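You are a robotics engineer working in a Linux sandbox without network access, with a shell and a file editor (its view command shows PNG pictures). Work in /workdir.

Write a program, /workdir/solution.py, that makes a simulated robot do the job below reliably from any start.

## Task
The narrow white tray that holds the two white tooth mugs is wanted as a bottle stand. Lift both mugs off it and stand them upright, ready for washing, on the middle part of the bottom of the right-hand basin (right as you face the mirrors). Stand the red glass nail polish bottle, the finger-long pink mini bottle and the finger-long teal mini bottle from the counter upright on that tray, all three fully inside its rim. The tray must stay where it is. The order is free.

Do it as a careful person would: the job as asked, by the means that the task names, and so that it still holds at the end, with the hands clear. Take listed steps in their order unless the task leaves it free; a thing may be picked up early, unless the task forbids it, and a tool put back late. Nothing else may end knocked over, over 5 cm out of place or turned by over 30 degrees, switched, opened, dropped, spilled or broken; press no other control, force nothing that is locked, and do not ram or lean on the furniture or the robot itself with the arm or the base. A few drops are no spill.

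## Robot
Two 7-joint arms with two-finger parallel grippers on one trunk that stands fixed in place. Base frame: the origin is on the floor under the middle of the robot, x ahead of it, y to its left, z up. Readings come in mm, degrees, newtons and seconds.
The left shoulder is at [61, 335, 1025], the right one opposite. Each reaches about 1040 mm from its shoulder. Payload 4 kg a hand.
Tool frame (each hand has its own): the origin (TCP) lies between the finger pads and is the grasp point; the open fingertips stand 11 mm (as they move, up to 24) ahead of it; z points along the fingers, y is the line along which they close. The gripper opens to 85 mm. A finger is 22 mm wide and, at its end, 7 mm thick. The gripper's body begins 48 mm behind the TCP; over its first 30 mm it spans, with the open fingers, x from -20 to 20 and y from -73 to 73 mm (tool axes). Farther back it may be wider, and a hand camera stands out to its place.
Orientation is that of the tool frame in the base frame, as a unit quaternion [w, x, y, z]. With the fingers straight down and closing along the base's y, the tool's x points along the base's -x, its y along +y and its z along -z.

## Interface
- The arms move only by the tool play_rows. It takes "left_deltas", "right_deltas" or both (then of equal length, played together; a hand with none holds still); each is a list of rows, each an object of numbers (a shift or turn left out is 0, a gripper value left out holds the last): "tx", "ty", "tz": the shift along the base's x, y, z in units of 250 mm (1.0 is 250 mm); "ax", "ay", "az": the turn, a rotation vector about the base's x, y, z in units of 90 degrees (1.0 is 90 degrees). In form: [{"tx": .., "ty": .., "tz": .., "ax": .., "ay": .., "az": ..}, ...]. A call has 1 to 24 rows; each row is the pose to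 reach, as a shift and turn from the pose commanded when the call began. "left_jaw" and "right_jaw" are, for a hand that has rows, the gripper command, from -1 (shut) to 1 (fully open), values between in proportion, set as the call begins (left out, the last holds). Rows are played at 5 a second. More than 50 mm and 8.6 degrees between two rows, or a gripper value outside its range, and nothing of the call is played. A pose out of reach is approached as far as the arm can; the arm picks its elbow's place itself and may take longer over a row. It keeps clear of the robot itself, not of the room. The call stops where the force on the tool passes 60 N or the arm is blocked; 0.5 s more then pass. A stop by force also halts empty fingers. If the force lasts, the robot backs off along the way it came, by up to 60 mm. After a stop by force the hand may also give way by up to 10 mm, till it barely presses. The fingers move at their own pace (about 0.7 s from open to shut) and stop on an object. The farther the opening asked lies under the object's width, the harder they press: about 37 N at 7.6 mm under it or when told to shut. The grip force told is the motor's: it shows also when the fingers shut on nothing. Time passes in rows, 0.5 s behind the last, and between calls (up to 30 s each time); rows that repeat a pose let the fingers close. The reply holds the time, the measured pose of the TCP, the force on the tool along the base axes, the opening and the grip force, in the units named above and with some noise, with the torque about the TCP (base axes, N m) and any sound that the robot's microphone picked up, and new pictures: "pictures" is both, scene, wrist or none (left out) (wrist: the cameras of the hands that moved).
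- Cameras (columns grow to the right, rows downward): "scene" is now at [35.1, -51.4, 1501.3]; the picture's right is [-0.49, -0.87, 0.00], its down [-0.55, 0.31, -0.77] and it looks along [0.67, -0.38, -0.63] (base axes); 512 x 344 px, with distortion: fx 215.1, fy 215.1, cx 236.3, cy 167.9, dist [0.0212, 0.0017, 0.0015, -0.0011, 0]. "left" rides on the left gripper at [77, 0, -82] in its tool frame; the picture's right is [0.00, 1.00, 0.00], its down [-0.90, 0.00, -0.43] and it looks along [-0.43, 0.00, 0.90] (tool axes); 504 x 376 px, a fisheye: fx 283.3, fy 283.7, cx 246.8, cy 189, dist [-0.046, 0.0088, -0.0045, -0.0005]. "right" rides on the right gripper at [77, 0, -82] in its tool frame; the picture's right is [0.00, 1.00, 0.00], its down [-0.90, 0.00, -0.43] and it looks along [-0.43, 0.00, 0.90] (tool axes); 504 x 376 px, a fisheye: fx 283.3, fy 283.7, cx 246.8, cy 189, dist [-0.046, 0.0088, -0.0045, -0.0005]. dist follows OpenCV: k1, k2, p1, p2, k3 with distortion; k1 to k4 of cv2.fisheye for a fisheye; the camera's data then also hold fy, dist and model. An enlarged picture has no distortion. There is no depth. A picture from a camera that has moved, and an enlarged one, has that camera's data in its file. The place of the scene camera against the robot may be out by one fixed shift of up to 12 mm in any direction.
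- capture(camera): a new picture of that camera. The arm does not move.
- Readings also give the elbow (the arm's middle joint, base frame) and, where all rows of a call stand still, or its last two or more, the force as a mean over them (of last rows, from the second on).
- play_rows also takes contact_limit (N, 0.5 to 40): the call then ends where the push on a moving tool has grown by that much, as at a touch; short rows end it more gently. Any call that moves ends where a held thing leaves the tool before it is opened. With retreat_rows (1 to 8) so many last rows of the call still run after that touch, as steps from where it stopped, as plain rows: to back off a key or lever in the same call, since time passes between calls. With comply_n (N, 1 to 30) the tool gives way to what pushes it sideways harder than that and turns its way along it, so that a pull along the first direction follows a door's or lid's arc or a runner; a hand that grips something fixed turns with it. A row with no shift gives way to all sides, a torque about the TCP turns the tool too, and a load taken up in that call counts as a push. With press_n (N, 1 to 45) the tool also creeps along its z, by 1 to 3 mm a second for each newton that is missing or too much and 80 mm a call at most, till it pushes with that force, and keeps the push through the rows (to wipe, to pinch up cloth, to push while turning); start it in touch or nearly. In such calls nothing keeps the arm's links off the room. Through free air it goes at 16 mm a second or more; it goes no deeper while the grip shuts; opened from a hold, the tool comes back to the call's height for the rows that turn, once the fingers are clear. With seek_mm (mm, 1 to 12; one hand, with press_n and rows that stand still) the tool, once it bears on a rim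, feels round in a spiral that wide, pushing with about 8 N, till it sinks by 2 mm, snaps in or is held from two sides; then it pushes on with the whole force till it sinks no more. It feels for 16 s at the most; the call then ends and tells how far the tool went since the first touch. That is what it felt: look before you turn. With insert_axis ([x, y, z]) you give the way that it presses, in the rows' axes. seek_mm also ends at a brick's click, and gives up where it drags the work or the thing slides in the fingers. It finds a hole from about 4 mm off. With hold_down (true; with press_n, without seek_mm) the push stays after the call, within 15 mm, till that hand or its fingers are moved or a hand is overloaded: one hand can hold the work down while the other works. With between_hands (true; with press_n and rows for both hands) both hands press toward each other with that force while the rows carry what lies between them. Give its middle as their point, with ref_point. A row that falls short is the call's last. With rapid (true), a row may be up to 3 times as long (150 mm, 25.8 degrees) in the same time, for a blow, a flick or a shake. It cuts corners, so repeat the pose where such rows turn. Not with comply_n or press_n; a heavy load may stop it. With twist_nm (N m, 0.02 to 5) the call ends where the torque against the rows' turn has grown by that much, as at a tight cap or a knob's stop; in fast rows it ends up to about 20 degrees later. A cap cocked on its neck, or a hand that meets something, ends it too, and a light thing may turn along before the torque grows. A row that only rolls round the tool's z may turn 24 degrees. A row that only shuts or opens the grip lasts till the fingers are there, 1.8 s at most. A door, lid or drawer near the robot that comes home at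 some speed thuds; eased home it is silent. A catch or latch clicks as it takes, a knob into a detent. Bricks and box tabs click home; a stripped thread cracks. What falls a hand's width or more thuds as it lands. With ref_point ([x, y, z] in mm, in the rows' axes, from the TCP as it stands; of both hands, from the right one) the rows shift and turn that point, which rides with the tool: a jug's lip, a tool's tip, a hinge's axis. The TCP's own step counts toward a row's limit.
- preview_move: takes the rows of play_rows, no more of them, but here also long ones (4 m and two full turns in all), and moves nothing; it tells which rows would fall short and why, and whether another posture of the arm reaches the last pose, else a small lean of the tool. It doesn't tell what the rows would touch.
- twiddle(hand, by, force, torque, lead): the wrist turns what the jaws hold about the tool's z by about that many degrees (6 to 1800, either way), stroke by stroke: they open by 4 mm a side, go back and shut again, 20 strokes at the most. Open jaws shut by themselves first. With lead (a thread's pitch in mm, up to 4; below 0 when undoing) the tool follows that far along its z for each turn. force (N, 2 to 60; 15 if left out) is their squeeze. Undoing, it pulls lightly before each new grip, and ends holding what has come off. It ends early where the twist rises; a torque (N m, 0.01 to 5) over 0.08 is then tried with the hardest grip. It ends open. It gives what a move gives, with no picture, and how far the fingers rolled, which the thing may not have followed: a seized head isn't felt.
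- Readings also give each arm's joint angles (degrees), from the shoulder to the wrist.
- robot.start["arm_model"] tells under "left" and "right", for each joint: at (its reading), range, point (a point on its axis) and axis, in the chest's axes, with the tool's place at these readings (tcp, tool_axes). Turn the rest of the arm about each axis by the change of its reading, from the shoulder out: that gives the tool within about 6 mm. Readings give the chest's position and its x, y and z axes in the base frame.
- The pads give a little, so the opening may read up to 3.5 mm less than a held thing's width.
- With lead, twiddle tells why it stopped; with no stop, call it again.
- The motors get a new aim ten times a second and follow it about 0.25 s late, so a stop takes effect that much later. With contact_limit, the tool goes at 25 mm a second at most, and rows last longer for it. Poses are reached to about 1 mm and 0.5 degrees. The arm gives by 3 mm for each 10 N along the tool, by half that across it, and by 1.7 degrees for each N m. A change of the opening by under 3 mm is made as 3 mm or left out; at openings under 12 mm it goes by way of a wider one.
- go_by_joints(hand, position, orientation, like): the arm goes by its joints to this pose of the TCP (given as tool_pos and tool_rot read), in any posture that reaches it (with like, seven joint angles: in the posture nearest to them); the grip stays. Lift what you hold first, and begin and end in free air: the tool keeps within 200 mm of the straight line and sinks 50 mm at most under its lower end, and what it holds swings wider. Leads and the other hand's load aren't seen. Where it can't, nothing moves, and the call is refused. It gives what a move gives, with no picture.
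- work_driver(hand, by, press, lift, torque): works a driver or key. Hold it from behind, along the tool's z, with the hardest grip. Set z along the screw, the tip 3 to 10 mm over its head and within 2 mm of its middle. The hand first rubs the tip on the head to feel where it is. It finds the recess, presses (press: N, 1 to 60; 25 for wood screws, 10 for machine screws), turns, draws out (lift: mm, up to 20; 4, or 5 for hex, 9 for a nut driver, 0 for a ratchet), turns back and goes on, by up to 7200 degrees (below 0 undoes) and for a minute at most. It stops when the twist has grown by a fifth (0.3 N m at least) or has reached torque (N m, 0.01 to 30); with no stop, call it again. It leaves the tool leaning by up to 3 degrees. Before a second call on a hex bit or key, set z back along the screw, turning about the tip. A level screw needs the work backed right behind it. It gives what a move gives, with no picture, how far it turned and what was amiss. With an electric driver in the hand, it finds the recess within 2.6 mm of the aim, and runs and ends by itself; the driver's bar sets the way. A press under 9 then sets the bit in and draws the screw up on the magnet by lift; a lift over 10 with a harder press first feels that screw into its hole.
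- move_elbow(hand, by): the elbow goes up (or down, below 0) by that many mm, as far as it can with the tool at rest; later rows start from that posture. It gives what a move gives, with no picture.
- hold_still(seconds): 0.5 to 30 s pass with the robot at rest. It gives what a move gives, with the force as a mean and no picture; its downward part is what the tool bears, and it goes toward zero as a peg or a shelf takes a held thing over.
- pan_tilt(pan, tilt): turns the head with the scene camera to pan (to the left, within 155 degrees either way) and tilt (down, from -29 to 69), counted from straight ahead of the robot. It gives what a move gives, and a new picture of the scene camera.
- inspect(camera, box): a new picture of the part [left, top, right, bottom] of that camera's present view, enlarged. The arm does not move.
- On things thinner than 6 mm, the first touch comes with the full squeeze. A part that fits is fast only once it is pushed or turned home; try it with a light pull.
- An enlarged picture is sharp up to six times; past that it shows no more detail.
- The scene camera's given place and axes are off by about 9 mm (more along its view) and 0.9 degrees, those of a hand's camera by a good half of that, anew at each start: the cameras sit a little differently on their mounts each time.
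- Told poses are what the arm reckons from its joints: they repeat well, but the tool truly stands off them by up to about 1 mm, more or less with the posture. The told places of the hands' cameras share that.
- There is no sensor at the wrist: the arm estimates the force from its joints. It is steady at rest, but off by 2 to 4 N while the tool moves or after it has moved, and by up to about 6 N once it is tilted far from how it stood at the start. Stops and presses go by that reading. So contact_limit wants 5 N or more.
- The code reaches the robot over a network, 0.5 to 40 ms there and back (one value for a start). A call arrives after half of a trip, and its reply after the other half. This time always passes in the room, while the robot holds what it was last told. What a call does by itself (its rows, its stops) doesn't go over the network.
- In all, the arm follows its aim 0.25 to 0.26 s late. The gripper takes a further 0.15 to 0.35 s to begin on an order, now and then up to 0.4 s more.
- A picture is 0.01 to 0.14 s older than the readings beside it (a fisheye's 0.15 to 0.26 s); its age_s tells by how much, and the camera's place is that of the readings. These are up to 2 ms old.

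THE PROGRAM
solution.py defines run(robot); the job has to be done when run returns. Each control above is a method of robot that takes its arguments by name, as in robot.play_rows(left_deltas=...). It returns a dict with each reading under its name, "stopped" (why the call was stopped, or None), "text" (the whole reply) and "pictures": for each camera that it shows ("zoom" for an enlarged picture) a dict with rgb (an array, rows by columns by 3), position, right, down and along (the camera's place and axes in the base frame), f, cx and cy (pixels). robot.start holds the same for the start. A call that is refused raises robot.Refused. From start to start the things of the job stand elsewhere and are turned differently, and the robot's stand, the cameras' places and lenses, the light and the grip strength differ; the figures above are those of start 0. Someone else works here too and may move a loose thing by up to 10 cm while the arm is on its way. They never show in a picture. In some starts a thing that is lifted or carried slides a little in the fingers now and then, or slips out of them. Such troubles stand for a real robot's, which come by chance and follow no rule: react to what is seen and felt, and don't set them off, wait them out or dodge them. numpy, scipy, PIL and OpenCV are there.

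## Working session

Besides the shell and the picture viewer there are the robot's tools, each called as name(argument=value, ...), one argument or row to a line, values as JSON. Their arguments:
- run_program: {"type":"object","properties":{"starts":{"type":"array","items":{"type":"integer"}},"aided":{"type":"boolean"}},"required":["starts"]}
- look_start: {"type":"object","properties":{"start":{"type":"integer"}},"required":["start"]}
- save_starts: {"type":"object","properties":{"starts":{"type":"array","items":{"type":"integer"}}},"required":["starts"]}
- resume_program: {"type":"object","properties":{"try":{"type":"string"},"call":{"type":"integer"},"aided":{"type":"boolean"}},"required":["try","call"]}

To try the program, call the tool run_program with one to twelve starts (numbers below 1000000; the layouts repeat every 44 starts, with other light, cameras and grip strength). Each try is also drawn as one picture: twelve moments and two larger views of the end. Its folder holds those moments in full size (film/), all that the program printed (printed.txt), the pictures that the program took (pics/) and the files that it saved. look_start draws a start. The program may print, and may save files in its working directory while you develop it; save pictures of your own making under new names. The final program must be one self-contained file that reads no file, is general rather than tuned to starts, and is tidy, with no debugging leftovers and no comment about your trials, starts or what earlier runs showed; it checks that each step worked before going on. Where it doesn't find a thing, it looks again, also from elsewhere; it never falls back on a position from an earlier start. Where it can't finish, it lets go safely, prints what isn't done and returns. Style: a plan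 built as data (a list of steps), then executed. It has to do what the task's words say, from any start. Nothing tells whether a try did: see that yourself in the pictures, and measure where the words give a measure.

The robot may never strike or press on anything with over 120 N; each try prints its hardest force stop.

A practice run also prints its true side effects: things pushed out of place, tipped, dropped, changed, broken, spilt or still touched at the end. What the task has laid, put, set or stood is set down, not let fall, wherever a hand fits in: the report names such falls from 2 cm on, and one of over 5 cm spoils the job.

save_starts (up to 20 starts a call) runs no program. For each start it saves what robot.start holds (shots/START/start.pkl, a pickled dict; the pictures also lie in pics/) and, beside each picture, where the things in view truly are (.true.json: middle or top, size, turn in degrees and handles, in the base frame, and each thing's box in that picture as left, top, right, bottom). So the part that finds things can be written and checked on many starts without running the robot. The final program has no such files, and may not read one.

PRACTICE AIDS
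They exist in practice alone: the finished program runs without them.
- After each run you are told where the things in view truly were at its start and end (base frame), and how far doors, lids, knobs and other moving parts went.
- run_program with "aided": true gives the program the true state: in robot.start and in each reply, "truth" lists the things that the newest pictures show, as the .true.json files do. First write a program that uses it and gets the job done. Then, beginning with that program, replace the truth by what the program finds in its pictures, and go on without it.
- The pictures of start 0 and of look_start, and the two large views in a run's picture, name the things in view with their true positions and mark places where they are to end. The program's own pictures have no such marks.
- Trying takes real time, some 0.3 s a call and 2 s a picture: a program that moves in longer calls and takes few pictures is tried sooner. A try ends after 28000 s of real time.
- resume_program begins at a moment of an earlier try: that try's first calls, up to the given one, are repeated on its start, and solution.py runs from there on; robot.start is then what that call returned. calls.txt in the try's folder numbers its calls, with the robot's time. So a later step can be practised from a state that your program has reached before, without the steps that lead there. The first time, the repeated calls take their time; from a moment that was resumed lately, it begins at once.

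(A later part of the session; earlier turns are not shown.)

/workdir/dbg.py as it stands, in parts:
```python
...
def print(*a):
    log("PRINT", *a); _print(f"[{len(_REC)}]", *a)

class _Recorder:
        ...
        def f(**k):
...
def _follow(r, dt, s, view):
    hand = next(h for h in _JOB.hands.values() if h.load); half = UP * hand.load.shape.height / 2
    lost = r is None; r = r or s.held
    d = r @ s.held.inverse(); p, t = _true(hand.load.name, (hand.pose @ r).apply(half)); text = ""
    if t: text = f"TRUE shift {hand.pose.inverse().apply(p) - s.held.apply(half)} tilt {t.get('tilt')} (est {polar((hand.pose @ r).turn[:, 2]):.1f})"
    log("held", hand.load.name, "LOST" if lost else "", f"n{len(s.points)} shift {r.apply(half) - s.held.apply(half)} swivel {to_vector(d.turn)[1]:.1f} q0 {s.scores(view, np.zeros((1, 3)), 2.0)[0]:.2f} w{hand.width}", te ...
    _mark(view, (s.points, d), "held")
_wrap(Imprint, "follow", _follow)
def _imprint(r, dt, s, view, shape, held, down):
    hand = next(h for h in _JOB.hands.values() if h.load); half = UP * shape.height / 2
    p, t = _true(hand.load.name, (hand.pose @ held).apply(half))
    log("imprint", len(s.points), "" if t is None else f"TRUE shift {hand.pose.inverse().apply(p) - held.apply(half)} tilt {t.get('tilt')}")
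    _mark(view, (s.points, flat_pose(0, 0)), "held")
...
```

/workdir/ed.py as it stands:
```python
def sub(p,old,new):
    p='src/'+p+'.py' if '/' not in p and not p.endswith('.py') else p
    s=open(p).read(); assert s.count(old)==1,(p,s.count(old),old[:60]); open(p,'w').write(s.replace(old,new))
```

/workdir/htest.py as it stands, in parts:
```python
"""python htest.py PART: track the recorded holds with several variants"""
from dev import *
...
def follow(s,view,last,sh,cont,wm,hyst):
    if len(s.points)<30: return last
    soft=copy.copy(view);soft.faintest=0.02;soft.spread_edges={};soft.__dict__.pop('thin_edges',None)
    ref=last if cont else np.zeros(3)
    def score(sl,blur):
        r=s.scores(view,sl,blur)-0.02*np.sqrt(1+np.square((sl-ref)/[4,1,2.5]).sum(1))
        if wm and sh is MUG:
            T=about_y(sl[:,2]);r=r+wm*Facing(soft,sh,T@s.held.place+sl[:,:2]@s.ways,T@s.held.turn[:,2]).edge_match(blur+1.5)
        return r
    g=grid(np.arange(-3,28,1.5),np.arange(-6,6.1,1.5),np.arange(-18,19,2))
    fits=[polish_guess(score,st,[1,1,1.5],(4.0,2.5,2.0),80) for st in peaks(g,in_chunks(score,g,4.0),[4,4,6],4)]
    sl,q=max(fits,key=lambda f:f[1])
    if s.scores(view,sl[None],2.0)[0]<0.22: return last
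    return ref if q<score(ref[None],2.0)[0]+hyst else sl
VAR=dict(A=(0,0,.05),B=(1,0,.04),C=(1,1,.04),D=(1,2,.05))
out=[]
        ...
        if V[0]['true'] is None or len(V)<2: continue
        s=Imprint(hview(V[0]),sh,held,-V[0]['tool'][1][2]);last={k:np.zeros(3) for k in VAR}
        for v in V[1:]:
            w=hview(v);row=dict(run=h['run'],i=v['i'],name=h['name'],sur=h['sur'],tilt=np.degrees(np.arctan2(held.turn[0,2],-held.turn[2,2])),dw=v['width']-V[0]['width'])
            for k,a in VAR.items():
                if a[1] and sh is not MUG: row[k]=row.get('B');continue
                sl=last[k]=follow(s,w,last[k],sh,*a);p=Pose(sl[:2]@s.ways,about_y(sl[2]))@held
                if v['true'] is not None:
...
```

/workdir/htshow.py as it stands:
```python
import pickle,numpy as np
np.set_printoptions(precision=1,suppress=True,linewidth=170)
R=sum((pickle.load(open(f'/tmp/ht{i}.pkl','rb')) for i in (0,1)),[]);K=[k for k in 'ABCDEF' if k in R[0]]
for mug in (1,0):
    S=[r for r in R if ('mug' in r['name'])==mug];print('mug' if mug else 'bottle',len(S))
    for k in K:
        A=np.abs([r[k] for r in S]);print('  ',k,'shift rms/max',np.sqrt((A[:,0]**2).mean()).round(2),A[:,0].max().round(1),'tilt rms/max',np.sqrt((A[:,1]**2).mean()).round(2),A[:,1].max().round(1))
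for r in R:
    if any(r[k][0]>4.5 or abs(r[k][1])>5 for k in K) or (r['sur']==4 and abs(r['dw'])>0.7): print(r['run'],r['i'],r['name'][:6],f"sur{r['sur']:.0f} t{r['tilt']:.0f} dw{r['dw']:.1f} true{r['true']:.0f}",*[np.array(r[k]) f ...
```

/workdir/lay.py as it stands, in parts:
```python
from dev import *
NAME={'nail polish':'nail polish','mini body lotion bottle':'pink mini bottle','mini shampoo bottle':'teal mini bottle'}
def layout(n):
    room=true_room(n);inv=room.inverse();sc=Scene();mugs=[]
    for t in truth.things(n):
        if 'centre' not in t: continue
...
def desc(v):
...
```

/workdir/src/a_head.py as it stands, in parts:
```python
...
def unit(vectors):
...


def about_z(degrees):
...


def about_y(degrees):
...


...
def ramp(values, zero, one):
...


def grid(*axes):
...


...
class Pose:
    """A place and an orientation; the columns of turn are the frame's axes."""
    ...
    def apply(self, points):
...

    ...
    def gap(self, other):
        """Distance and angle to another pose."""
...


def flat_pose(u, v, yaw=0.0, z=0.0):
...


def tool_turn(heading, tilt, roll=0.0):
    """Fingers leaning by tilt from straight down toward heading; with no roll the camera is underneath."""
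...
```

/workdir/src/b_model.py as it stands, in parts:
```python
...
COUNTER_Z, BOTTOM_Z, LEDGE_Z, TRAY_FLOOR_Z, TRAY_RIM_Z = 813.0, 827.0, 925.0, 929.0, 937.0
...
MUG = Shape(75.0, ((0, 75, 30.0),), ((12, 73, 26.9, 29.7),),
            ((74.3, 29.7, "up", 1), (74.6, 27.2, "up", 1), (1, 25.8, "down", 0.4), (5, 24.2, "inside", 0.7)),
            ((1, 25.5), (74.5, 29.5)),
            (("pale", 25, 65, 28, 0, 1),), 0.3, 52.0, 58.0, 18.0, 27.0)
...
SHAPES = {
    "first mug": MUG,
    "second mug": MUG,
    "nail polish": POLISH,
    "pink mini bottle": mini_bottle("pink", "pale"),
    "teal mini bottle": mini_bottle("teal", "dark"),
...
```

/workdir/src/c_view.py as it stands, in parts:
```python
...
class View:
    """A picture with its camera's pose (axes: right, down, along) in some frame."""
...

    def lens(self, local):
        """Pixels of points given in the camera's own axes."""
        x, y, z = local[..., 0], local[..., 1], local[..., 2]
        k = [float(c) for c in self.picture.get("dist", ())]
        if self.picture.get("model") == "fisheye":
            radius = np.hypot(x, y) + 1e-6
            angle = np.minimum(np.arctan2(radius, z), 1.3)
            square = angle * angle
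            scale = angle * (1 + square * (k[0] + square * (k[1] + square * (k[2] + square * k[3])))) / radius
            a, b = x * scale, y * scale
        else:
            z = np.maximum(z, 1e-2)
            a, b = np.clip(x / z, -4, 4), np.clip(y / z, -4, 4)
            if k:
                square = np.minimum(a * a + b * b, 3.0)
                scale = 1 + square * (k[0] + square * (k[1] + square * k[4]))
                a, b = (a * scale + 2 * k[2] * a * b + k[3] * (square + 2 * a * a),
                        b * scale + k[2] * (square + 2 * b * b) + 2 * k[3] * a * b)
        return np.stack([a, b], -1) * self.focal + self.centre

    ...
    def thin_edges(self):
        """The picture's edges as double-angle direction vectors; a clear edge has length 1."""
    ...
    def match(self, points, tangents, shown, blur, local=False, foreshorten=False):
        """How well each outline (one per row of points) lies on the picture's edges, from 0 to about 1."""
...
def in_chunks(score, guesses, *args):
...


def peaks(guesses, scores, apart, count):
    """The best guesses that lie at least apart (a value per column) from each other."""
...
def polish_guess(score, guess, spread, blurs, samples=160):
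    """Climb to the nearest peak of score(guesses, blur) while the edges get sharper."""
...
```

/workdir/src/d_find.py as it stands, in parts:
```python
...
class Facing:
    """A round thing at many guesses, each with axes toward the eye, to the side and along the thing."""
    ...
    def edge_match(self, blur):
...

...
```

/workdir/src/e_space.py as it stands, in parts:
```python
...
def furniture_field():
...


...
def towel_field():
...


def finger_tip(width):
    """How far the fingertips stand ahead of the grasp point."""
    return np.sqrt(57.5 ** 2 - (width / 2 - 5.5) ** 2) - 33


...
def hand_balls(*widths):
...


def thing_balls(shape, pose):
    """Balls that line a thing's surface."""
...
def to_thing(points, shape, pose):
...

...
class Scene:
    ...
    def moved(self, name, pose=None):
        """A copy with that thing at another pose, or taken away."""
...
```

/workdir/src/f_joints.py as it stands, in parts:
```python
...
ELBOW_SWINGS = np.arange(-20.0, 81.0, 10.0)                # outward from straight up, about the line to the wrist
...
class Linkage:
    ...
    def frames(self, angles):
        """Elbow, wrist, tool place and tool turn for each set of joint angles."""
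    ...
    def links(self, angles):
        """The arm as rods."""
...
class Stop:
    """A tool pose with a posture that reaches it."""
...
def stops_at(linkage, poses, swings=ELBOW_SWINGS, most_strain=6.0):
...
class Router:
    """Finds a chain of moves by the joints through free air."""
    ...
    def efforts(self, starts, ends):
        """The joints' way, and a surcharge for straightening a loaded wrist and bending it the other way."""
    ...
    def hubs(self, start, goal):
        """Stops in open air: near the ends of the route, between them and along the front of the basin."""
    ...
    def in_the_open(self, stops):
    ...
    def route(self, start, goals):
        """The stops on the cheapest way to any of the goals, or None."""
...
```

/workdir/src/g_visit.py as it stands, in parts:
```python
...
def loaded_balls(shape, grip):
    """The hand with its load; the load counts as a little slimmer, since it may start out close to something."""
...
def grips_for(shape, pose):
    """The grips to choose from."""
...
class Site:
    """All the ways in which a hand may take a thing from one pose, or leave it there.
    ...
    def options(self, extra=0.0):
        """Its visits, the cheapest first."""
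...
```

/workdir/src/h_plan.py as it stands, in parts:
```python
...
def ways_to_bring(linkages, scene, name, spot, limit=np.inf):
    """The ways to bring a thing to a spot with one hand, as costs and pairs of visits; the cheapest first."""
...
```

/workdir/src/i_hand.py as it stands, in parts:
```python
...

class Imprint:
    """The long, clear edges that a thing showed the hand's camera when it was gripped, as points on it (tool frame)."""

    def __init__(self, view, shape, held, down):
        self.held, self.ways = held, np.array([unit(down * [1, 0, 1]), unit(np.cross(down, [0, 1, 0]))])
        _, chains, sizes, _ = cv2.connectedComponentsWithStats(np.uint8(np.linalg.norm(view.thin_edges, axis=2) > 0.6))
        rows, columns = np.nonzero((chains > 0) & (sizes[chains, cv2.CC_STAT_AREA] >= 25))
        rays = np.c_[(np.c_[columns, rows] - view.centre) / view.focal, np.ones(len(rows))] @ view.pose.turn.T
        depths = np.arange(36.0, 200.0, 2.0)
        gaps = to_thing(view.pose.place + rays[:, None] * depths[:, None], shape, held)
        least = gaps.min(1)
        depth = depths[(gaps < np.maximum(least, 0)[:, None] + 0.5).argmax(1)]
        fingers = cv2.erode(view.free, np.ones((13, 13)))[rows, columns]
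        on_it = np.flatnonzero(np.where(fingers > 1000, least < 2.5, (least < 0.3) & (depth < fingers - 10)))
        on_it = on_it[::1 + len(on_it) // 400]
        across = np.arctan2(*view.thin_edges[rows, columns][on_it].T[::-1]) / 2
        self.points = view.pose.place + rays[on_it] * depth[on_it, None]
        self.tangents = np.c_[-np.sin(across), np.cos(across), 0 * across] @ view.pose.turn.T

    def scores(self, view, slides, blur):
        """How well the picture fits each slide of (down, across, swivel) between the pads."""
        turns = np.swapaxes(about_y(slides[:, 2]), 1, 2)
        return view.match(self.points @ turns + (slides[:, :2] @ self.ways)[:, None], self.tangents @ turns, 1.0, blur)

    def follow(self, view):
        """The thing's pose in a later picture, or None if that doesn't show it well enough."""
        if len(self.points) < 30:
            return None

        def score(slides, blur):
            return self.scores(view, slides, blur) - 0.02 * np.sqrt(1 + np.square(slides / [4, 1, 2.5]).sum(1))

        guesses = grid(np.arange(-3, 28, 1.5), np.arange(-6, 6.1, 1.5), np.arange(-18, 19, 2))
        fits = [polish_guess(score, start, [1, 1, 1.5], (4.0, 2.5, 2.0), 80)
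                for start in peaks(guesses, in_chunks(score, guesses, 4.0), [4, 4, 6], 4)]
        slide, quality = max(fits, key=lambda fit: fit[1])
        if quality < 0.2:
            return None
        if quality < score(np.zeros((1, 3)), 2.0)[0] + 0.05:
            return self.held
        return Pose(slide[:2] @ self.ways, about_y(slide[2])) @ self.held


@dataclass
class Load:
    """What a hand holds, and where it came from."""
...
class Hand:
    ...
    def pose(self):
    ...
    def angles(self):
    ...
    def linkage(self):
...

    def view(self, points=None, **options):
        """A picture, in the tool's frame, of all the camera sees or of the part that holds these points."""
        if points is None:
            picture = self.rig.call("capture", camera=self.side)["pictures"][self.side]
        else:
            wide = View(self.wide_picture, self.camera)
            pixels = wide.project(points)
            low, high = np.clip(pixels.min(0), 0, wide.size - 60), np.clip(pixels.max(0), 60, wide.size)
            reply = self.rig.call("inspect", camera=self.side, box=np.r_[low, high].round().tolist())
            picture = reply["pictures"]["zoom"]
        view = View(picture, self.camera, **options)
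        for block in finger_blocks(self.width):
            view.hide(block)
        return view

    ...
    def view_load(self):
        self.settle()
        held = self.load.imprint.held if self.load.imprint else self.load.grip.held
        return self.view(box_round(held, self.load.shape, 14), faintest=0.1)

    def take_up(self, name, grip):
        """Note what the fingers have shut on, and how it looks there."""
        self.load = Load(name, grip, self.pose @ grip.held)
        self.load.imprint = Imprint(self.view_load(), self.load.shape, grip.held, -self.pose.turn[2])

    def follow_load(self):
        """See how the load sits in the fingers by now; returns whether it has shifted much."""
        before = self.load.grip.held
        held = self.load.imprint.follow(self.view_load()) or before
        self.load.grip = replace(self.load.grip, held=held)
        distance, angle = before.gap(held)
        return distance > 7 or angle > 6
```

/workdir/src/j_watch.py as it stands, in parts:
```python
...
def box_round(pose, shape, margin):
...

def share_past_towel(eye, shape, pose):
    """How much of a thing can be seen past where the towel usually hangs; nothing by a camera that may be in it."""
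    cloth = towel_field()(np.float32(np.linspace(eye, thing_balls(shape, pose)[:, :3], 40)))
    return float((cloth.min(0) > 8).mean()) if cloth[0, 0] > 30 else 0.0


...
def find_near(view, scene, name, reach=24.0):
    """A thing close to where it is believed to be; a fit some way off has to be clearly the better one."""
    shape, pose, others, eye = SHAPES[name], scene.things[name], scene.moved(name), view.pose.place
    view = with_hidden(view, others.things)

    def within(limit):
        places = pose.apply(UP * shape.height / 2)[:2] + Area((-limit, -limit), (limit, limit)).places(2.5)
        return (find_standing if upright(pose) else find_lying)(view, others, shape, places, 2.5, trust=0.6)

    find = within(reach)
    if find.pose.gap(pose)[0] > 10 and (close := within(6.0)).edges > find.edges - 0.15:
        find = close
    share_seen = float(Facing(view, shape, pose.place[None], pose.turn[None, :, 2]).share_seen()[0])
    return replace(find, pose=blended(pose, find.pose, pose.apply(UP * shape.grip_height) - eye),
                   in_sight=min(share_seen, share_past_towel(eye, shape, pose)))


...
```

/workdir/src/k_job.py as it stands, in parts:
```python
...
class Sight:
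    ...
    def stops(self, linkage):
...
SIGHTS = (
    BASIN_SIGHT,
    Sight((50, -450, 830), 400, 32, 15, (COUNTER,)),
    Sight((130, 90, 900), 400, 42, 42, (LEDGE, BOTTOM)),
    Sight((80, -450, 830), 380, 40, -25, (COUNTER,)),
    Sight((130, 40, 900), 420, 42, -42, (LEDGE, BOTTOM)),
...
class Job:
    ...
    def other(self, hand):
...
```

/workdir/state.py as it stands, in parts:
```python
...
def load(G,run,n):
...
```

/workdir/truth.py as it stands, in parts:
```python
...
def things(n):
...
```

View /workdir/v/a.png

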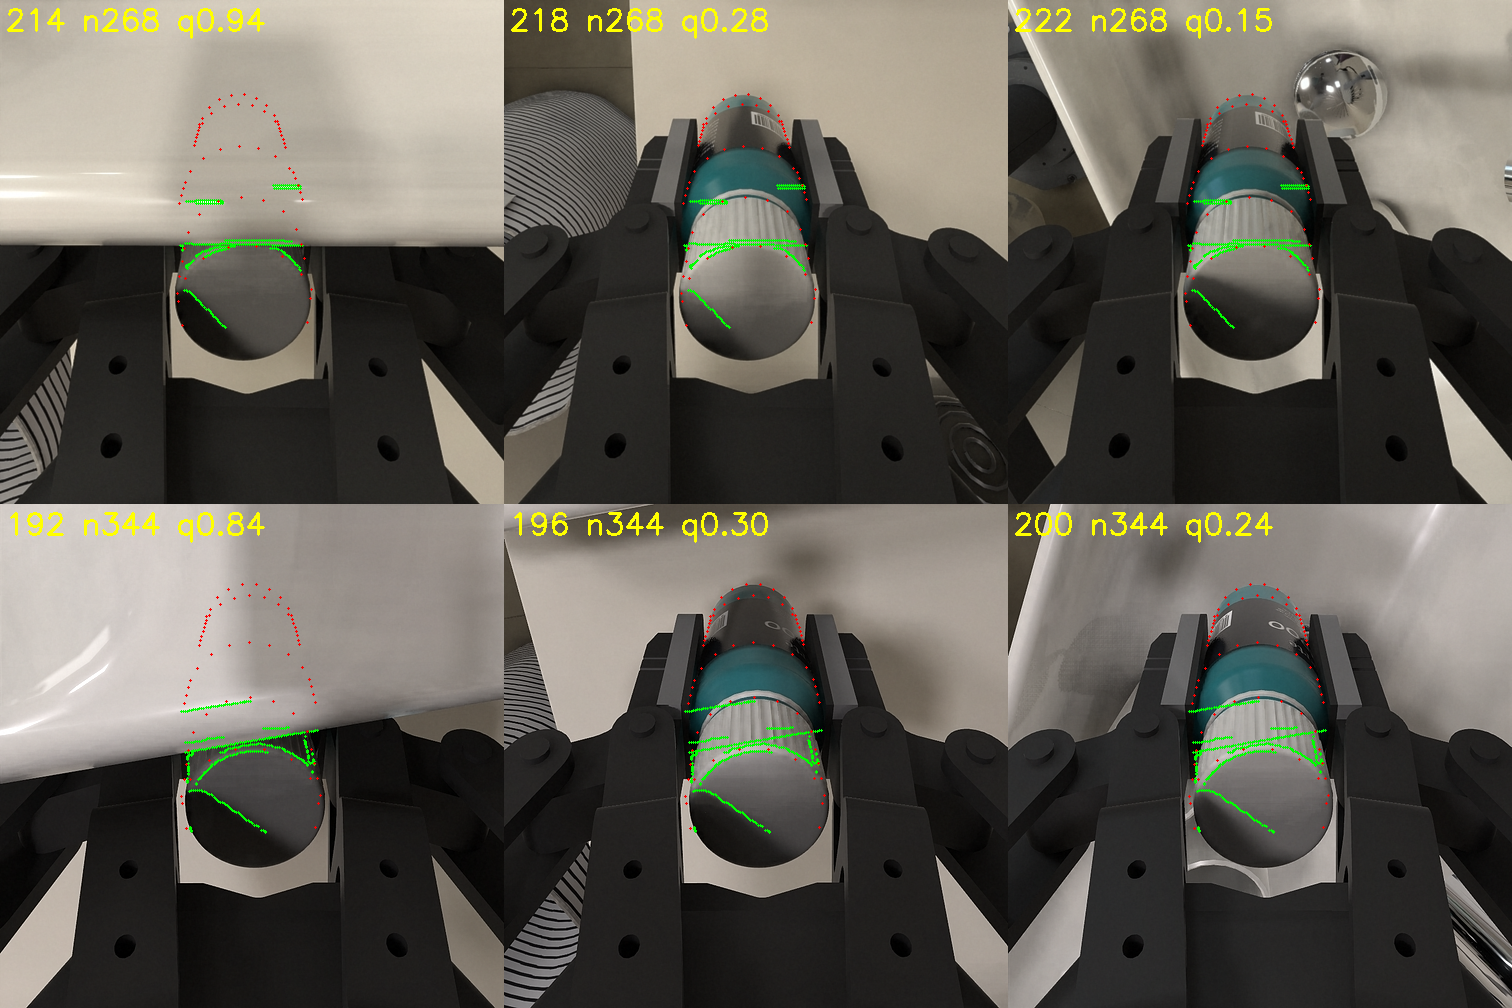

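```bash
cd /workdir && export OMP_NUM_THREADS=1 OPENBLAS_NUM_THREADS=1 && python - <<'EOF'
s=open('htest.py').read()
s=s.replace("    if len(s.points)<30: return last\n","    if len(s.points)<30 and not wm: return last\n")
s=s.replace("r=s.scores(view,sl,blur)-0.02","r=(s.scores(view,sl,blur) if len(s.points)>=30 else 0)-0.02")
s=s.replace("if wm and sh is MUG:","if wm:")
s=s.replace("    if s.scores(view,sl[None],2.0)[0]<0.22: return last\n","    if q<0.2+0.1*wm: return last\n")
s=s.replace("VAR=dict(A=(0,0,.05),B=(1,0,.04),C=(1,1,.04),D=(1,2,.05))","VAR=dict(A=(1,0,.04),B=(1,.5,.04),C=(1,1,.04))")
s=s.replace("                if a[1] and sh is not MUG: row[k]=row.get('B');continue\n","")
s=s.replace("last={k:np.zeros(3) for k in VAR}\n","""last={k:np.zeros(3) for k in VAR}
        ok=furniture_field()(np.float32(Pose(*V[0]['tool']).apply(np.linspace(V[0]['pose'][0],s.points,16)))).min(0)>2
        if ok.mean()<0.8: print(h['run'],V[0]['i'],h['name'],len(ok),ok.sum())
        s.points,s.tangents=s.points[ok],s.tangents[ok]
""")
open('htest.py','w').write(s)
s=open('htshow.py').read().replace(" or (r['sur']==4 and abs(r['dw'])>0.7)","").replace("r[k][0]>4.5","r[k][0]>4")
open('htshow.py','w').write(s)
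EOF
(time timeout 570 python htest.py 0) > /tmp/h1.txt 2>&1 & (time timeout 570 python htest.py 1) > /tmp/h2.txt 2>&1; wait; cat /tmp/h1.txt /tmp/h2.txt | grep -v -e user -e sys; python htshow.py
```

```text
019_start16 214 teal mini bottle 268 35
025_start40 111 pink mini bottle 268 166

real	3m46.515s
019_start21 192 teal mini bottle 344 35

real	3m24.133s
mug 191
   A shift rms/max 1.75 8.1 tilt rms/max 1.36 5.1
   B shift rms/max 1.41 5.9 tilt rms/max 1.36 6.2
   C shift rms/max 1.26 3.0 tilt rms/max 0.9 4.2
bottle 273
   A shift rms/max 0.97 5.4 tilt rms/max 0.74 3.1
   B shift rms/max 1.49 11.7 tilt rms/max 0.84 2.8
   C shift rms/max 2.11 17.1 tilt rms/max 1.06 7.0
019_start16 190 nail p sur0 t54 dw0.0 true1 [ 0.6 -0.4  0. ] [ 0.6 -0.4  0. ] [ 9.3 -0.6  1. ]
019_start16 222 teal m sur0 t15 dw0.0 true1 [ 5.4  1.5 -2.1] [ 7.9  1.6 -2.2] [ 8.1  1.6 -2.2]
019_start16 227 teal m sur0 t15 dw0.0 true0 [ 5.2  2.8 -3.1] [ 5.7  1.8 -2.1] [ 5.5  1.7 -2. ]
019_start18 72 second sur4 t27 dw-0.2 true2 [ 5.9 -3.2  0.7] [0.6 1.1 5.1] [ 0.9 -0.5  3.5]
021_start32 94 second sur4 t36 dw-5.9 true6 [ 8.1 -5.1 -5.3] [ 5.9 -6.2 -4.3] [ 2.9 -0.3 11.2]
021_start32 96 second sur4 t36 dw-5.9 true6 [ 8.1 -5.1 -5.3] [ 5.9 -6.2 -4.3] [ 2.9 -0.3 11.2]
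021_start32 98 second sur4 t36 dw-5.9 true6 [ 8.1 -5.1 -5.3] [ 5.9 -6.2 -4.3] [ 2.9 -0.3 11.2]
021_start32 100 second sur4 t36 dw-5.9 true6 [ 8.1 -5.1 -5.3] [ 5.9 -6.2 -4.3] [ 2.9 -0.3 11.2]
021_start32 102 second sur4 t36 dw-5.9 true6 [ 8.1 -5.1 -5.3] [ 5.9 -6.2 -4.3] [ 2.9 -0.3 11.2]
021_start34 153 pink m sur0 t46 dw0.0 true9 [1.1 0.7 1.4] [1.8 1.7 2.4] [ 5.6  7.  -6.3]
025_start36 157 pink m sur0 t54 dw-0.4 true1 [0.9 0.1 0. ] [0.9 0.1 0. ] [4.1 3.9 3.8]
025_start36 162 pink m sur0 t54 dw-0.4 true2 [1.6 0.1 0. ] [1.6 0.1 0. ] [4.6 3.8 3.8]
019_start21 200 teal m sur0 t15 dw0.0 true1 [0.8 2.5 2.4] [ 7.5  1.6 -1.7] [ 7.9  1.8 -1.9]
019_start21 203 teal m sur0 t15 dw0.0 true1 [3.9 1.  1.2] [11.7 -2.2 -2. ] [12.1 -2.2 -2. ]
019_start21 208 teal m sur0 t15 dw0.0 true1 [3.3 1.2 1.2] [11.2 -2.  -2. ] [11.6 -2.  -2. ]
020_start22 218 nail p sur0 t46 dw0.0 true1 [ 1.4 -0.8  0. ] [ 1.4 -0.8  0. ] [5.1 0.2 1.3]
021_start31 77 second sur4 t-36 dw-2.7 true8 [  4.2   0.5 -10.1] [  3.2   1.4 -10.9] [  3.    1.1 -10.6]
021_start31 127 pink m sur0 t54 dw0.0 true0 [0.1 0.1 0. ] [0.1 0.1 0. ] [17.1  2.3  2.5]
```

```bash
cd /workdir && export OMP_NUM_THREADS=1 OPENBLAS_NUM_THREADS=1 && python - <<'EOF' || exit 1
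from ed import sub
s=open('src/i_hand.py').read()
a=s.index('class Imprint:');b=s.index('@dataclass\nclass Load:')
s=s[:a]+'''class Imprint:
    """The long, clear edges that a thing showed the hand's camera when it was gripped, as points on it (tool frame)."""

    def __init__(self, view, shape, held, tool):
        view, down, eye = view.blunted(0.1), -tool.turn[2], view.pose.place
        self.shape, self.held, self.slide = shape, held, np.zeros(3)
        self.ways = np.array([unit(down * [1, 0, 1]), unit(np.cross(down, [0, 1, 0]))])
        _, chains, sizes, _ = cv2.connectedComponentsWithStats(np.uint8(np.linalg.norm(view.thin_edges, axis=2) > 0.6))
        rows, columns = np.nonzero((chains > 0) & (sizes[chains, cv2.CC_STAT_AREA] >= 25))
        rays = np.c_[(np.c_[columns, rows] - view.centre) / view.focal, np.ones(len(rows))] @ view.pose.turn.T
        depths = np.arange(36.0, 200.0, 2.0)
        gaps = to_thing(eye + rays[:, None] * depths[:, None], shape, held)
        least = gaps.min(1)
        depth = depths[(gaps < np.maximum(least, 0)[:, None] + 0.5).argmax(1)]
        points, fingers = eye + rays * depth[:, None], cv2.erode(view.free, np.ones((13, 13)))[rows, columns]
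        on_it = np.flatnonzero(np.where(fingers > 1000, least < 2.5, (least < 0.3) & (depth < fingers - 10))
                               & (sight_gaps(furniture_field(), tool.apply(eye), tool.apply(points)) > 2))
        on_it = on_it[::1 + len(on_it) // 400]
        across = np.arctan2(*view.thin_edges[rows, columns][on_it].T[::-1]) / 2
        self.points = points[on_it]
        self.tangents = np.c_[-np.sin(across), np.cos(across), 0 * across] @ view.pose.turn.T

    @property
    def scanty(self):
        return len(self.points) < 80

    def follow(self, view):
        """The thing's pose in a later picture; it is taken to sit as before unless that clearly shows otherwise.

        It may slide (down, across, swivel) between the pads. A mug shows so few edges that its outline counts too.
        """
        clear, faint = view.blunted(0.1), view.blunted(0.02)

        def score(slides, blur):
            turns, shifts = np.swapaxes(about_y(slides[:, 2]), 1, 2), slides[:, :2] @ self.ways
            total = clear.match(self.points @ turns + shifts[:, None], self.tangents @ turns, 1.0, blur)
            if self.shape is MUG:
                mug = Facing(faint, MUG, self.held.place @ turns + shifts, self.held.turn[:, 2] @ turns)
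                total = total + mug.edge_match(blur + 1.5) - 0.1
            return total - 0.02 * np.sqrt(1 + np.square((slides - self.slide) / [4, 1, 2.5]).sum(1))

        guesses = grid(np.arange(-3, 28, 1.5), np.arange(-6, 6.1, 1.5), np.arange(-18, 19, 2))
        fits = [polish_guess(score, start, [1, 1, 1.5], (4.0, 2.5, 2.0), 80)
                for start in peaks(guesses, in_chunks(score, guesses, 4.0), [4, 4, 6], 4)]
        slide, quality = max(fits, key=lambda fit: fit[1])
        if quality > max(0.2, score(self.slide[None], 2.0)[0] + 0.04):
            self.slide = slide
        return Pose(self.slide[:2] @ self.ways, about_y(self.slide[2])) @ self.held


'''+s[b:]
open('src/i_hand.py','w').write(s)
sub('i_hand','def view(self, points=None, **options):','def view(self, points=None):')
sub('i_hand','view = View(picture, self.camera, **options)','view = View(picture, self.camera)')
sub('i_hand','return self.view(box_round(held, self.load.shape, 14), faintest=0.1)','return self.view(box_round(held, self.load.shape, 14))')
sub('i_hand','self.load.shape, grip.held, -self.pose.turn[2])','self.load.shape, grip.held, self.pose)')
sub('i_hand','''        before = self.load.grip.held
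        held = self.load.imprint.follow(self.view_load()) or before
        self.load.grip = replace(self.load.grip, held=held)
        distance, angle = before.gap(held)
''','''        load, before, view = self.load, self.load.grip.held, self.view_load()
        if load.imprint.scanty:
            load.imprint = Imprint(view, load.shape, before, self.pose)
        else:
            load.grip = replace(load.grip, held=load.imprint.follow(view))
        distance, angle = before.gap(load.grip.held)
''')
sub('c_view','''    def lens(self, local):''','''    def blunted(self, faintest):
        """The same view, blind to edges that are fainter than this."""
        view = View(self.picture, self.pose, faintest)
        view.free = self.free
        return view

    def lens(self, local):''')
sub('e_space','''def finger_tip(width):''','''def sight_gaps(distances, eye, points):
    """How closely the line of sight to each point passes what a distance field describes."""
    return distances(np.float32(np.linspace(eye, points, 40))).min(0)


def finger_tip(width):''')
sub('j_watch','''def share_past_towel(eye, shape, pose):
    """How much of a thing can be seen past where the towel usually hangs; nothing by a camera that may be in it."""
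    cloth = towel_field()(np.float32(np.linspace(eye, thing_balls(shape, pose)[:, :3], 40)))
    return float((cloth.min(0) > 8).mean()) if cloth[0, 0] > 30 else 0.0
''','''def share_in_the_open(eye, shape, pose):
    """How much of a thing can be seen past the furniture and the towel; nothing by a camera that may be in that."""
    points = thing_balls(shape, pose)[:, :3]
    clear = (sight_gaps(towel_field(), eye, points) > 8) & (sight_gaps(furniture_field(), eye, points) > -2)
    return float(clear.mean()) if towel_field()(np.float32([eye]))[0] > 30 else 0.0
''')
sub('j_watch','share_past_towel(eye, shape, pose)))','share_in_the_open(eye, shape, pose)))')
s=open('dbg.py').read()
s=s.replace('''q0 {s.scores(view, np.zeros((1, 3)), 2.0)[0]:.2f} w''','''q0 0 w''').replace('def _imprint(r, dt, s, view, shape, held, down):','def _imprint(r, dt, s, view, shape, held, tool):')
open('dbg.py','w').write(s)
EOF
cat > t50.py <<'EOF'
from lay import *
import state
J=state.load(globals(),'027_start50',163);sc=J.scene;L=J.linkages;name='pink mini bottle'
print({s:(h.pose.place,h.angles) for s,h in J.hands.items()})
spot=flat_pose(50,-520,z=COUNTER_Z)
for k,(c,take,leave) in enumerate(itertools.islice(ways_to_bring(L,sc,name,spot),4)):
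    hand=J.hands[take.side];R=Router(hand.linkage,sc.moved(name),loaded_balls(SHAPES[name],take.grip),[],take.grip.held)
    print(c,desc(take),desc(leave),take.exit.pose.place,leave.entries[0].pose.place,R.route(take.exit,leave.entries) is not None)
    R=Router(hand.linkage,sc,hand_balls(hand.width),J.other(hand).linkage.links(J.other(hand).angles))
    e=take.entries[0];print('  entry',e.pose.place,e.angles,R.gaps(*hand.linkage.frames(np.array([x.angles for x in take.entries]))),R.route(Stop(hand.pose,hand.angles),take.entries) is not None)
EOF
python t50.py
```

```text
{'left': (array([ -19.67,  280.59, 1030.  ]), array([ -44.3,   48.1,  -91.9,  108. , -105.5,  -42.8,  156.2])), 'right': (array([-311.01, -500.25, 1149.7 ]), array([-47.9,   9. ,   2.5,  77.5,  -0.4,  93.5, -89.5]))}
2.5430970191955566 R t  0u h   -0 c 0.5 s0.1 R t  0u h   -0 c 1.6 s0.6 [  17.73 -400.21 1018.  ] [ -72.27 -545.99  940.  ] True
  entry [  17.73 -400.21  998.  ] [ -8.1   45.31  25.83  50.24 161.94 -87.59  27.98] [45. 45. 45. 45. 45. 45. 45. 45.] False
2.55059814453125 R t  0u h   -0 c 0.5 s0.1 R t  0u h  -10 c 1.6 s0.6 [  17.73 -400.21 1018.  ] [ -72.27 -545.99  940.  ] True
  entry [  17.73 -400.21  998.  ] [ -8.1   45.31  25.83  50.24 161.94 -87.59  27.98] [45. 45. 45. 45. 45. 45. 45. 45.] False
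2.5547282695770264 R t  0u h   -0 c 0.5 s0.1 R t  0u h   10 c 1.6 s0.6 [  17.73 -400.21 1018.  ] [ -72.27 -545.99  940.  ] True
  entry [  17.73 -400.21  998.  ] [ -8.1   45.31  25.83  50.24 161.94 -87.59  27.98] [45. 45. 45. 45. 45. 45. 45. 45.] False
2.5737898349761963 R t  0u h   -0 c 0.5 s0.1 R t  0u h   20 c 1.6 s0.6 [  17.73 -400.21 1018.  ] [ -72.27 -545.99  940.  ] True
  entry [  17.73 -400.21  998.  ] [ -8.1   45.31  25.83  50.24 161.94 -87.59  27.98] [45. 45. 45. 45. 45. 45. 45. 45.] False
```

```bash
cd /workdir && export OMP_NUM_THREADS=1 OPENBLAS_NUM_THREADS=1 && cat > t50b.py <<'EOF'
from lay import *
import state,inspect
J=state.load(globals(),'027_start50',163);sc=J.scene;L=J.linkages;name='pink mini bottle'
spot=flat_pose(50,-520,z=COUNTER_Z)
opts=list(itertools.islice(ways_to_bring(L,sc,name,spot),60))
print([(round(c,1),t.side[0],round(t.entries[0].angles[5])) for c,t,l in opts])
take=opts[0][1];hand=J.hands['right']
R=Router(hand.linkage,sc,hand_balls(hand.width),J.other(hand).linkage.links(J.other(hand).angles))
start=Stop(hand.pose,hand.angles);H=R.hubs(start,take.entries[0]);print(len(H),sum(h.strain==4 for h in H),np.histogram([h.angles[5] for h in H],[-120,-60,-30,0,30,60,120])[0])
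calls=[];f=R.is_free
def is_free(a,b):
    r=f(a,b);calls.append((r,a.angles[5],b.angles[5]));return r
R.is_free=is_free;t=time.time();print(R.route(start,take.entries),time.time()-t);C=np.array(calls);print(len(C),C[:,0].sum(),np.histogram(C[C[:,0]>0,2],[-120,-60,-30,0,30,60,120])[0])
EOF
python t50b.py; cat rn2.py | head -30
```

```text
[(2.5, 'r', -88), (2.6, 'r', -88), (2.6, 'r', -88), (2.6, 'r', -88), (2.6, 'r', -88), (2.6, 'r', -88), (2.6, 'r', -88), (2.7, 'r', -88), (2.7, 'r', -88), (2.7, 'r', -88), (2.7, 'r', -88), (2.5, 'r', -88), (2.5, 'r', -88), (2.6, 'r', -88), (2.6, 'r', -88), (2.6, 'r', -88), (2.6, 'r', -88), (2.6, 'r', -88), (2.6, 'r', -88), (2.7, 'r', -88), (2.7, 'r', -88), (2.7, 'r', -88), (2.7, 'r', -88), (2.7, 'r', -88), (2.7, 'r', -88), (2.7, 'r', -88), (2.7, 'r', -88), (2.7, 'r', -88), (2.8, 'r', -88), (2.8, 'r', -88), (2.8, 'r', -88), (2.8, 'r', -88), (2.8, 'r', -88), (2.8, 'r', -88), (2.8, 'r', -88), (2.8, 'r', -88), (2.8, 'r', -88), (2.9, 'r', -88), (2.9, 'r', -88), (2.7, 'r', -88), (2.7, 'r', -88), (2.9, 'r', -88), (2.8, 'r', -88), (2.8, 'r', -88), (2.8, 'r', -88), (2.8, 'r', -88), (2.8, 'r', -88), (2.8, 'r', -88), (2.8, 'r', -88), (2.8, 'r', -88), (2.9, 'r', -88), (2.9, 'r', -88), (2.9, 'r', -88), (3.0, 'r', -88), (3.0, 'r', -88), (3.0, 'r', -88), (2.7, 'r', -88), (2.7, 'r', -88), (2.8, 'r', -88), (3.0, 'r', -88)]
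1590 136 [660  24  16  19  28 843]
None 2.712630271911621
250 250.0 [  0   0   0   1  10 239]
import sys,types,pickle,numpy as np
from replay import Fake,End
run,last=sys.argv[1],int(sys.argv[2])
m=types.ModuleType('sol');sys.modules['sol']=m;G=m.__dict__
exec(compile(open(run+'/solution.py').read(),'sol','exec'),G);G['_ECHO']=True;G['_print']=lambda *a:None
R=G['Router'];old=R.route
def route(s,start,goals):
    r=old(s,start,goals)
    if r is None and len(G['_REC'])==last:
        h=s.hubs(start,goals[0]);print('hubs',len(h),'goals',len(goals))
        print('direct',s.leg_costs(start.angles,np.array([g.angles for g in goals])),[s.is_free(start,g) for g in goals])
        c=s.leg_costs(start.angles,np.array([g.angles for g in h]));print('finite',np.isfinite(c).sum(),'free',sum(s.is_free(start,g) for g,x in zip(h,c) if np.isfinite(x)))
        c=s.leg_costs(goals[0].angles,np.array([g.angles for g in h]));print('finite',np.isfinite(c).sum(),'free',sum(s.is_free(g,goals[0]) for g,x in zip(h,c) if np.isfinite(x)))
        print([(g.pose.place.round().tolist(),g.angles.round().tolist()) for g in h[:6]])
        fr=s.linkage.frames(np.linspace(start.angles,goals[0].angles,7));print(fr[2],s.gaps(*fr),s.other_links)
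        raise End()
    return r
R.route=route
try: G['run'](Fake(run,last+1))
except End: pass
```

```bash
cd /workdir && export OMP_NUM_THREADS=1 OPENBLAS_NUM_THREADS=1 && python - <<'EOF' || exit 1
from ed import sub
sub('f_joints','''    def route(self, start, goals):
        """The stops on the cheapest way to any of the goals, or None."""
        nodes = [start] + goals + self.hubs(start, goals[0])
        angles, ends = np.array([node.angles for node in nodes]), slice(1, 1 + len(goals))
        entry = np.array([node.strain * (1.0 if i <= len(goals) else 0.2) for i, node in enumerate(nodes)]) + 0.7
        ahead = 1.6 * (self.efforts(angles[:, None], angles[ends]) + entry[ends]).min(1)
        ahead[ends] = 0
''','''    def route(self, start, goals):
        """The stops on a cheap way to any of the goals, or None."""
        hubs = self.hubs(start, goals[0])
        return self.search(start, goals, hubs, 0.0) or self.search(start, goals, hubs, 20.0)

    def search(self, start, goals, hubs, urge):
        """A best-first search; urge is how much it hurries to get the wrist bent the way it has to end."""
        nodes = [start] + goals + hubs
        angles, ends = np.array([node.angles for node in nodes]), slice(1, 1 + len(goals))
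        entry = np.array([node.strain * (1.0 if i <= len(goals) else 0.2) for i, node in enumerate(nodes)]) + 0.7
        wrong_way = ramp(angles[:, None, 5] * np.sign(angles[ends, 5]), 30, -90)
        ahead = (1.6 * (self.efforts(angles[:, None], angles[ends]) + entry[ends]) + urge * wrong_way).min(1)
        ahead[ends] = 0
''')
EOF
cat > rstress.py <<'EOF'
"""python rstress.py SEED N: routes between park poses, sights and visits"""
from lay import *
rng=np.random.default_rng(int(sys.argv[1]));res=[]
for k in range(int(sys.argv[2])):
    n=int(rng.integers(44));sc,L=layout(n);i=int(rng.integers(2));lk,ot=L[i],L[1-i]
    def parks(lk): return stops_at(lk,[Pose(lk.mount.place+about_z(h)@[380,0,125],tool_turn(h+s,0)) for h in lk.outward*np.array([50,65,80]) for s in (0,90,180,270)],ELBOW_SWINGS[::2])
    R=Router(lk,sc,hand_balls(85.),ot.links(min(parks(ot),key=lambda s:s.strain).angles))
    pool=[s for s in parks(lk) if s.strain<2][::6]+[s for sg in SIGHTS[:2] for s in R.in_the_open(sg.stops(lk)) if s.strain<2.5][::8]
    name=list(SHAPES)[rng.integers(5)];p=sc.things[name];S=Site([lk],sc,name,p,grips_for(SHAPES[name],p),True)
    V=list(itertools.islice(S.options(),60))[::6]
    if not V: continue
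    for _ in range(3):
        v=V[rng.integers(len(V))];a=pool[rng.integers(len(pool))]
        if not R.in_the_open([a]): continue
        hubs=R.hubs(a,v.entries[0]);t=time.time();r0=R.search(a,v.entries,hubs,0);r=r0 or R.search(a,v.entries,hubs,20.)
        flip=a.angles[5]*v.entries[0].angles[5]<0;res.append((flip,r0 is not None,r is not None))
        if r0 is None: print(n,lk.side,name[:5],'flip' if flip else '',a.angles.round(),v.entries[0].angles.round(),r and [x.pose.place.round().tolist() for x in r],flush=True)
res=np.array(res);print('flip',res[res[:,0]].sum(0),'same',(~res[:,0]).sum(),res[~res[:,0]].sum(0))
EOF
python t50b.py | tail -3; (timeout 500 python rstress.py 1 45) > /tmp/h1.txt 2>&1 & (timeout 500 python rstress.py 2 45) > /tmp/h2.txt 2>&1; wait; cat /tmp/h1.txt /tmp/h2.txt | cut -c1-260
```

```text
       [ 0.,  1.,  0.],
       [ 0.,  0., -1.]])), angles=array([ -8.1 ,  45.31,  25.83,  50.24, 161.94, -87.59,  27.98]), strain=np.float64(1.0874386062753278))] 2.6668989658355713
252 252.0 [  1   1   0   1  10 239]
20 right pink  flip [-104.   25.  -86.   78. -155. -100.  -28.] [   4.   39.   29.   66.  -33.   75. -104.] [[-49.0, -805.0, 1249.0], [48.0, -404.0, 994.0]]
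13 right nail  flip [-142.   21. -136.   82. -160.  -96.  -14.] [-75.  41.  29.  68. -25.  89. -22.] [[-22.0, -692.0, 1065.0], [-150.0, -450.0, 1050.0], [54.0, -392.0, 961.0]]
20 right secon flip [ -62.   43.  -86.   68. -143.  -88.   25.] [ 67.  52.  25.  60.  45.  33. 100.] [[-150.0, -300.0, 1050.0], [-150.0, 0.0, 1050.0], [63.0, 196.0, 1042.0]]
42 right teal  flip [-104.   25.  -86.   78. -155. -100.  -28.] [-24.  45.  26.  51. -18.  87.  14.] [[-326.0, -756.0, 1222.0], [-53.0, -501.0, 998.0]]
42 right teal  flip [-35.  15.  61.  78. -13.  95. 104.] [ -22.   37.   31.   77.  161.  -72. -156.] [[-300.0, -765.0, 1196.0], [-120.0, -755.0, 1353.0], [-143.0, -501.0, 953.0]]
11 left teal  flip [-102.   36. -102.   78.   37.  107.   50.] [ 58.  55.  23.  41. 144. -46.  25.] [[-150.0, 0.0, 1050.0], [-20.0, 0.0, 1150.0], [-29.0, -393.0, 1031.0]]
39 right pink  flip [-50.   9.   0.  78.  -0.  93.   0.] [-16.  41.  28.  61. 149. -89. -58.] [[-228.0, -738.0, 1200.0], [-34.0, -363.0, 994.0]]
flip [32 25 32] same 55 [ 0 55 55]
36 left first flip [-134.   25.  -86.   78. -155. -100.  -28.] [ 34.  44.  25.  43.  12.  74. 120.] [[-22.0, 807.0, 1360.0], [-30.0, 701.0, 1261.0], [50.0, 282.0, 1090.0], [139.0, 153.0, 1105.0]]
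26 right pink  flip [-119.   25.  -86.   78. -155. -100.   62.] [  6.  50.  25.  52.   8.  67. -65.] [[-92.0, -993.0, 1275.0], [210.0, -663.0, 1239.0], [125.0, -446.0, 981.0]]
8 right secon flip [ -35.   15.   61.   78.  -13.   95. -166.] [ 32.  43.  26.  46. 147. -61.  31.] [[-313.0, -764.0, 1280.0], [-150.0, -450.0, 1050.0], [-20.0, -187.0, 1090.0], [144.0, 166.0, 1105.0]]
8 right secon flip [ -69.   45.  -79.   56.   39.   91. -155.] [ 32.  43.  26.  46. 147. -61.  31.] [[186.0, -370.0, 1072.0], [-20.0, 0.0, 1050.0], [144.0, 166.0, 1105.0]]
29 right nail  flip [ -83.   36. -129.  104.   45.   66.  151.] [-20.  51.  24.  39. 163. -77.  -5.] [[96.0, -394.0, 1284.0], [74.0, -458.0, 1004.0]]
16 left first flip [-125.   15.  -61.   78. -167.  -95.   76.] [ 46.  34.  32.  71.  10.  54. -46.] [[-107.0, 920.0, 1220.0], [-30.0, 637.0, 1069.0], [76.0, 116.0, 1072.0]]
26 right pink  flip [ -26.   34. -103.   73.   54.   91.  138.] [  -8.   53.    0.   39. -167.  -81.  -63.] [[-125.0, 320.0, 1255.0], [-150.0, 150.0, 1050.0], [119.0, -430.0, 969.0]]
3 right nail  flip [ -83.   36. -129.  104.   45.   66.  151.] [-25.  40.  29.  63. 148. -87. -68.] [[49.0, -135.0, 1193.0], [-73.0, -401.0, 1004.0]]
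42 right nail  flip [ 81.  13.  66.  75.  -5.  74. 163.] [-25.  46.  27.  66. 146. -99. -29.] [[59.0, -382.0, 1259.0], [-112.0, -370.0, 954.0]]
0 right teal  flip [ -5.  15.  61.  78. -13.  95. 104.] [-11.  41.  28.  59. 162. -84.  15.] [[-313.0, -756.0, 1231.0], [-72.0, -396.0, 998.0]]
27 right pink  flip [-102.   36. -102.   78.   37.  107. -130.] [-21.  44.  27.  64. 152. -89. -33.] [[-79.0, -549.0, 1005.0], [-79.0, -361.0, 953.0]]
4 right teal  flip [ -5.  15.  61.  78. -13.  95. 104.] [-29.  52.  25.  61. 132. -98. -46.] [[-362.0, -798.0, 1228.0], [-20.0, -450.0, 1050.0], [-93.0, -369.0, 939.0]]
19 left secon flip [-104.   25.  -86.   78. -155. -100.  -28.] [  25.   39.   27.   47.  -26.   72. -154.] [[85.0, 851.0, 1328.0], [-398.0, 586.0, 1180.0], [-20.0, 150.0, 1050.0], [123.0, 95.0, 1118.0]]
11 right first flip [-134.   25.  -86.   78. -155. -100.  -28.] [ 47.  37.   0.  91. 105.  24.  60.] [[-150.0, -450.0, 1050.0], [-150.0, 150.0, 1150.0], [48.0, 93.0, 1026.0]]
2 right secon flip [-102.   36. -102.   78.   37.  107. -130.] [ 34.  40.  27.  52. 160. -56.   9.] [[151.0, -587.0, 1225.0], [-20.0, -450.0, 1050.0], [104.0, 108.0, 1105.0]]
36 left first flip [-50.   9.   0.  78.  -0.  93.   0.] [ 27.  31.  34.  69. 158. -58.   6.] [[-140.0, 878.0, 1362.0], [118.0, 393.0, 1281.0], [6.0, 210.0, 1110.0], [96.0, 210.0, 1080.0]]
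42 right pink  flip [ -35.   15.   61.   78.  -13.   95. -166.] [ -29.   57.   22.   25.  161. -100.   28.] [[-219.0, -797.0, 1278.0], [-120.0, -822.0, 1389.0], [0.0, -527.0, 998.0]]
19 right teal   [  2.  31.  31.  53. 160. -94.  37.] [ -14.   48.  -38.   49. -153.  -90.  166.] None
20 left teal  flip [-119.   25.  -86.   78.   25.  100. -118.] [  66.   48.   -0.   47. -155.  -64.  128.] [[79.0, 224.0, 1264.0], [-150.0, 0.0, 1050.0], [-141.0, -331.0, 1021.0]]
20 left teal  flip [-104.   25.  -86.   78. -155. -100.  -28.] [ 68.  55.   0.  32.  28.  76. 119.] [[69.0, 830.0, 1145.0], [-398.0, 586.0, 1180.0], [-20.0, 150.0, 1050.0], [-145.0, -345.0, 1021.0]]
flip [45 26 45] same 51 [ 0 50 50]
```

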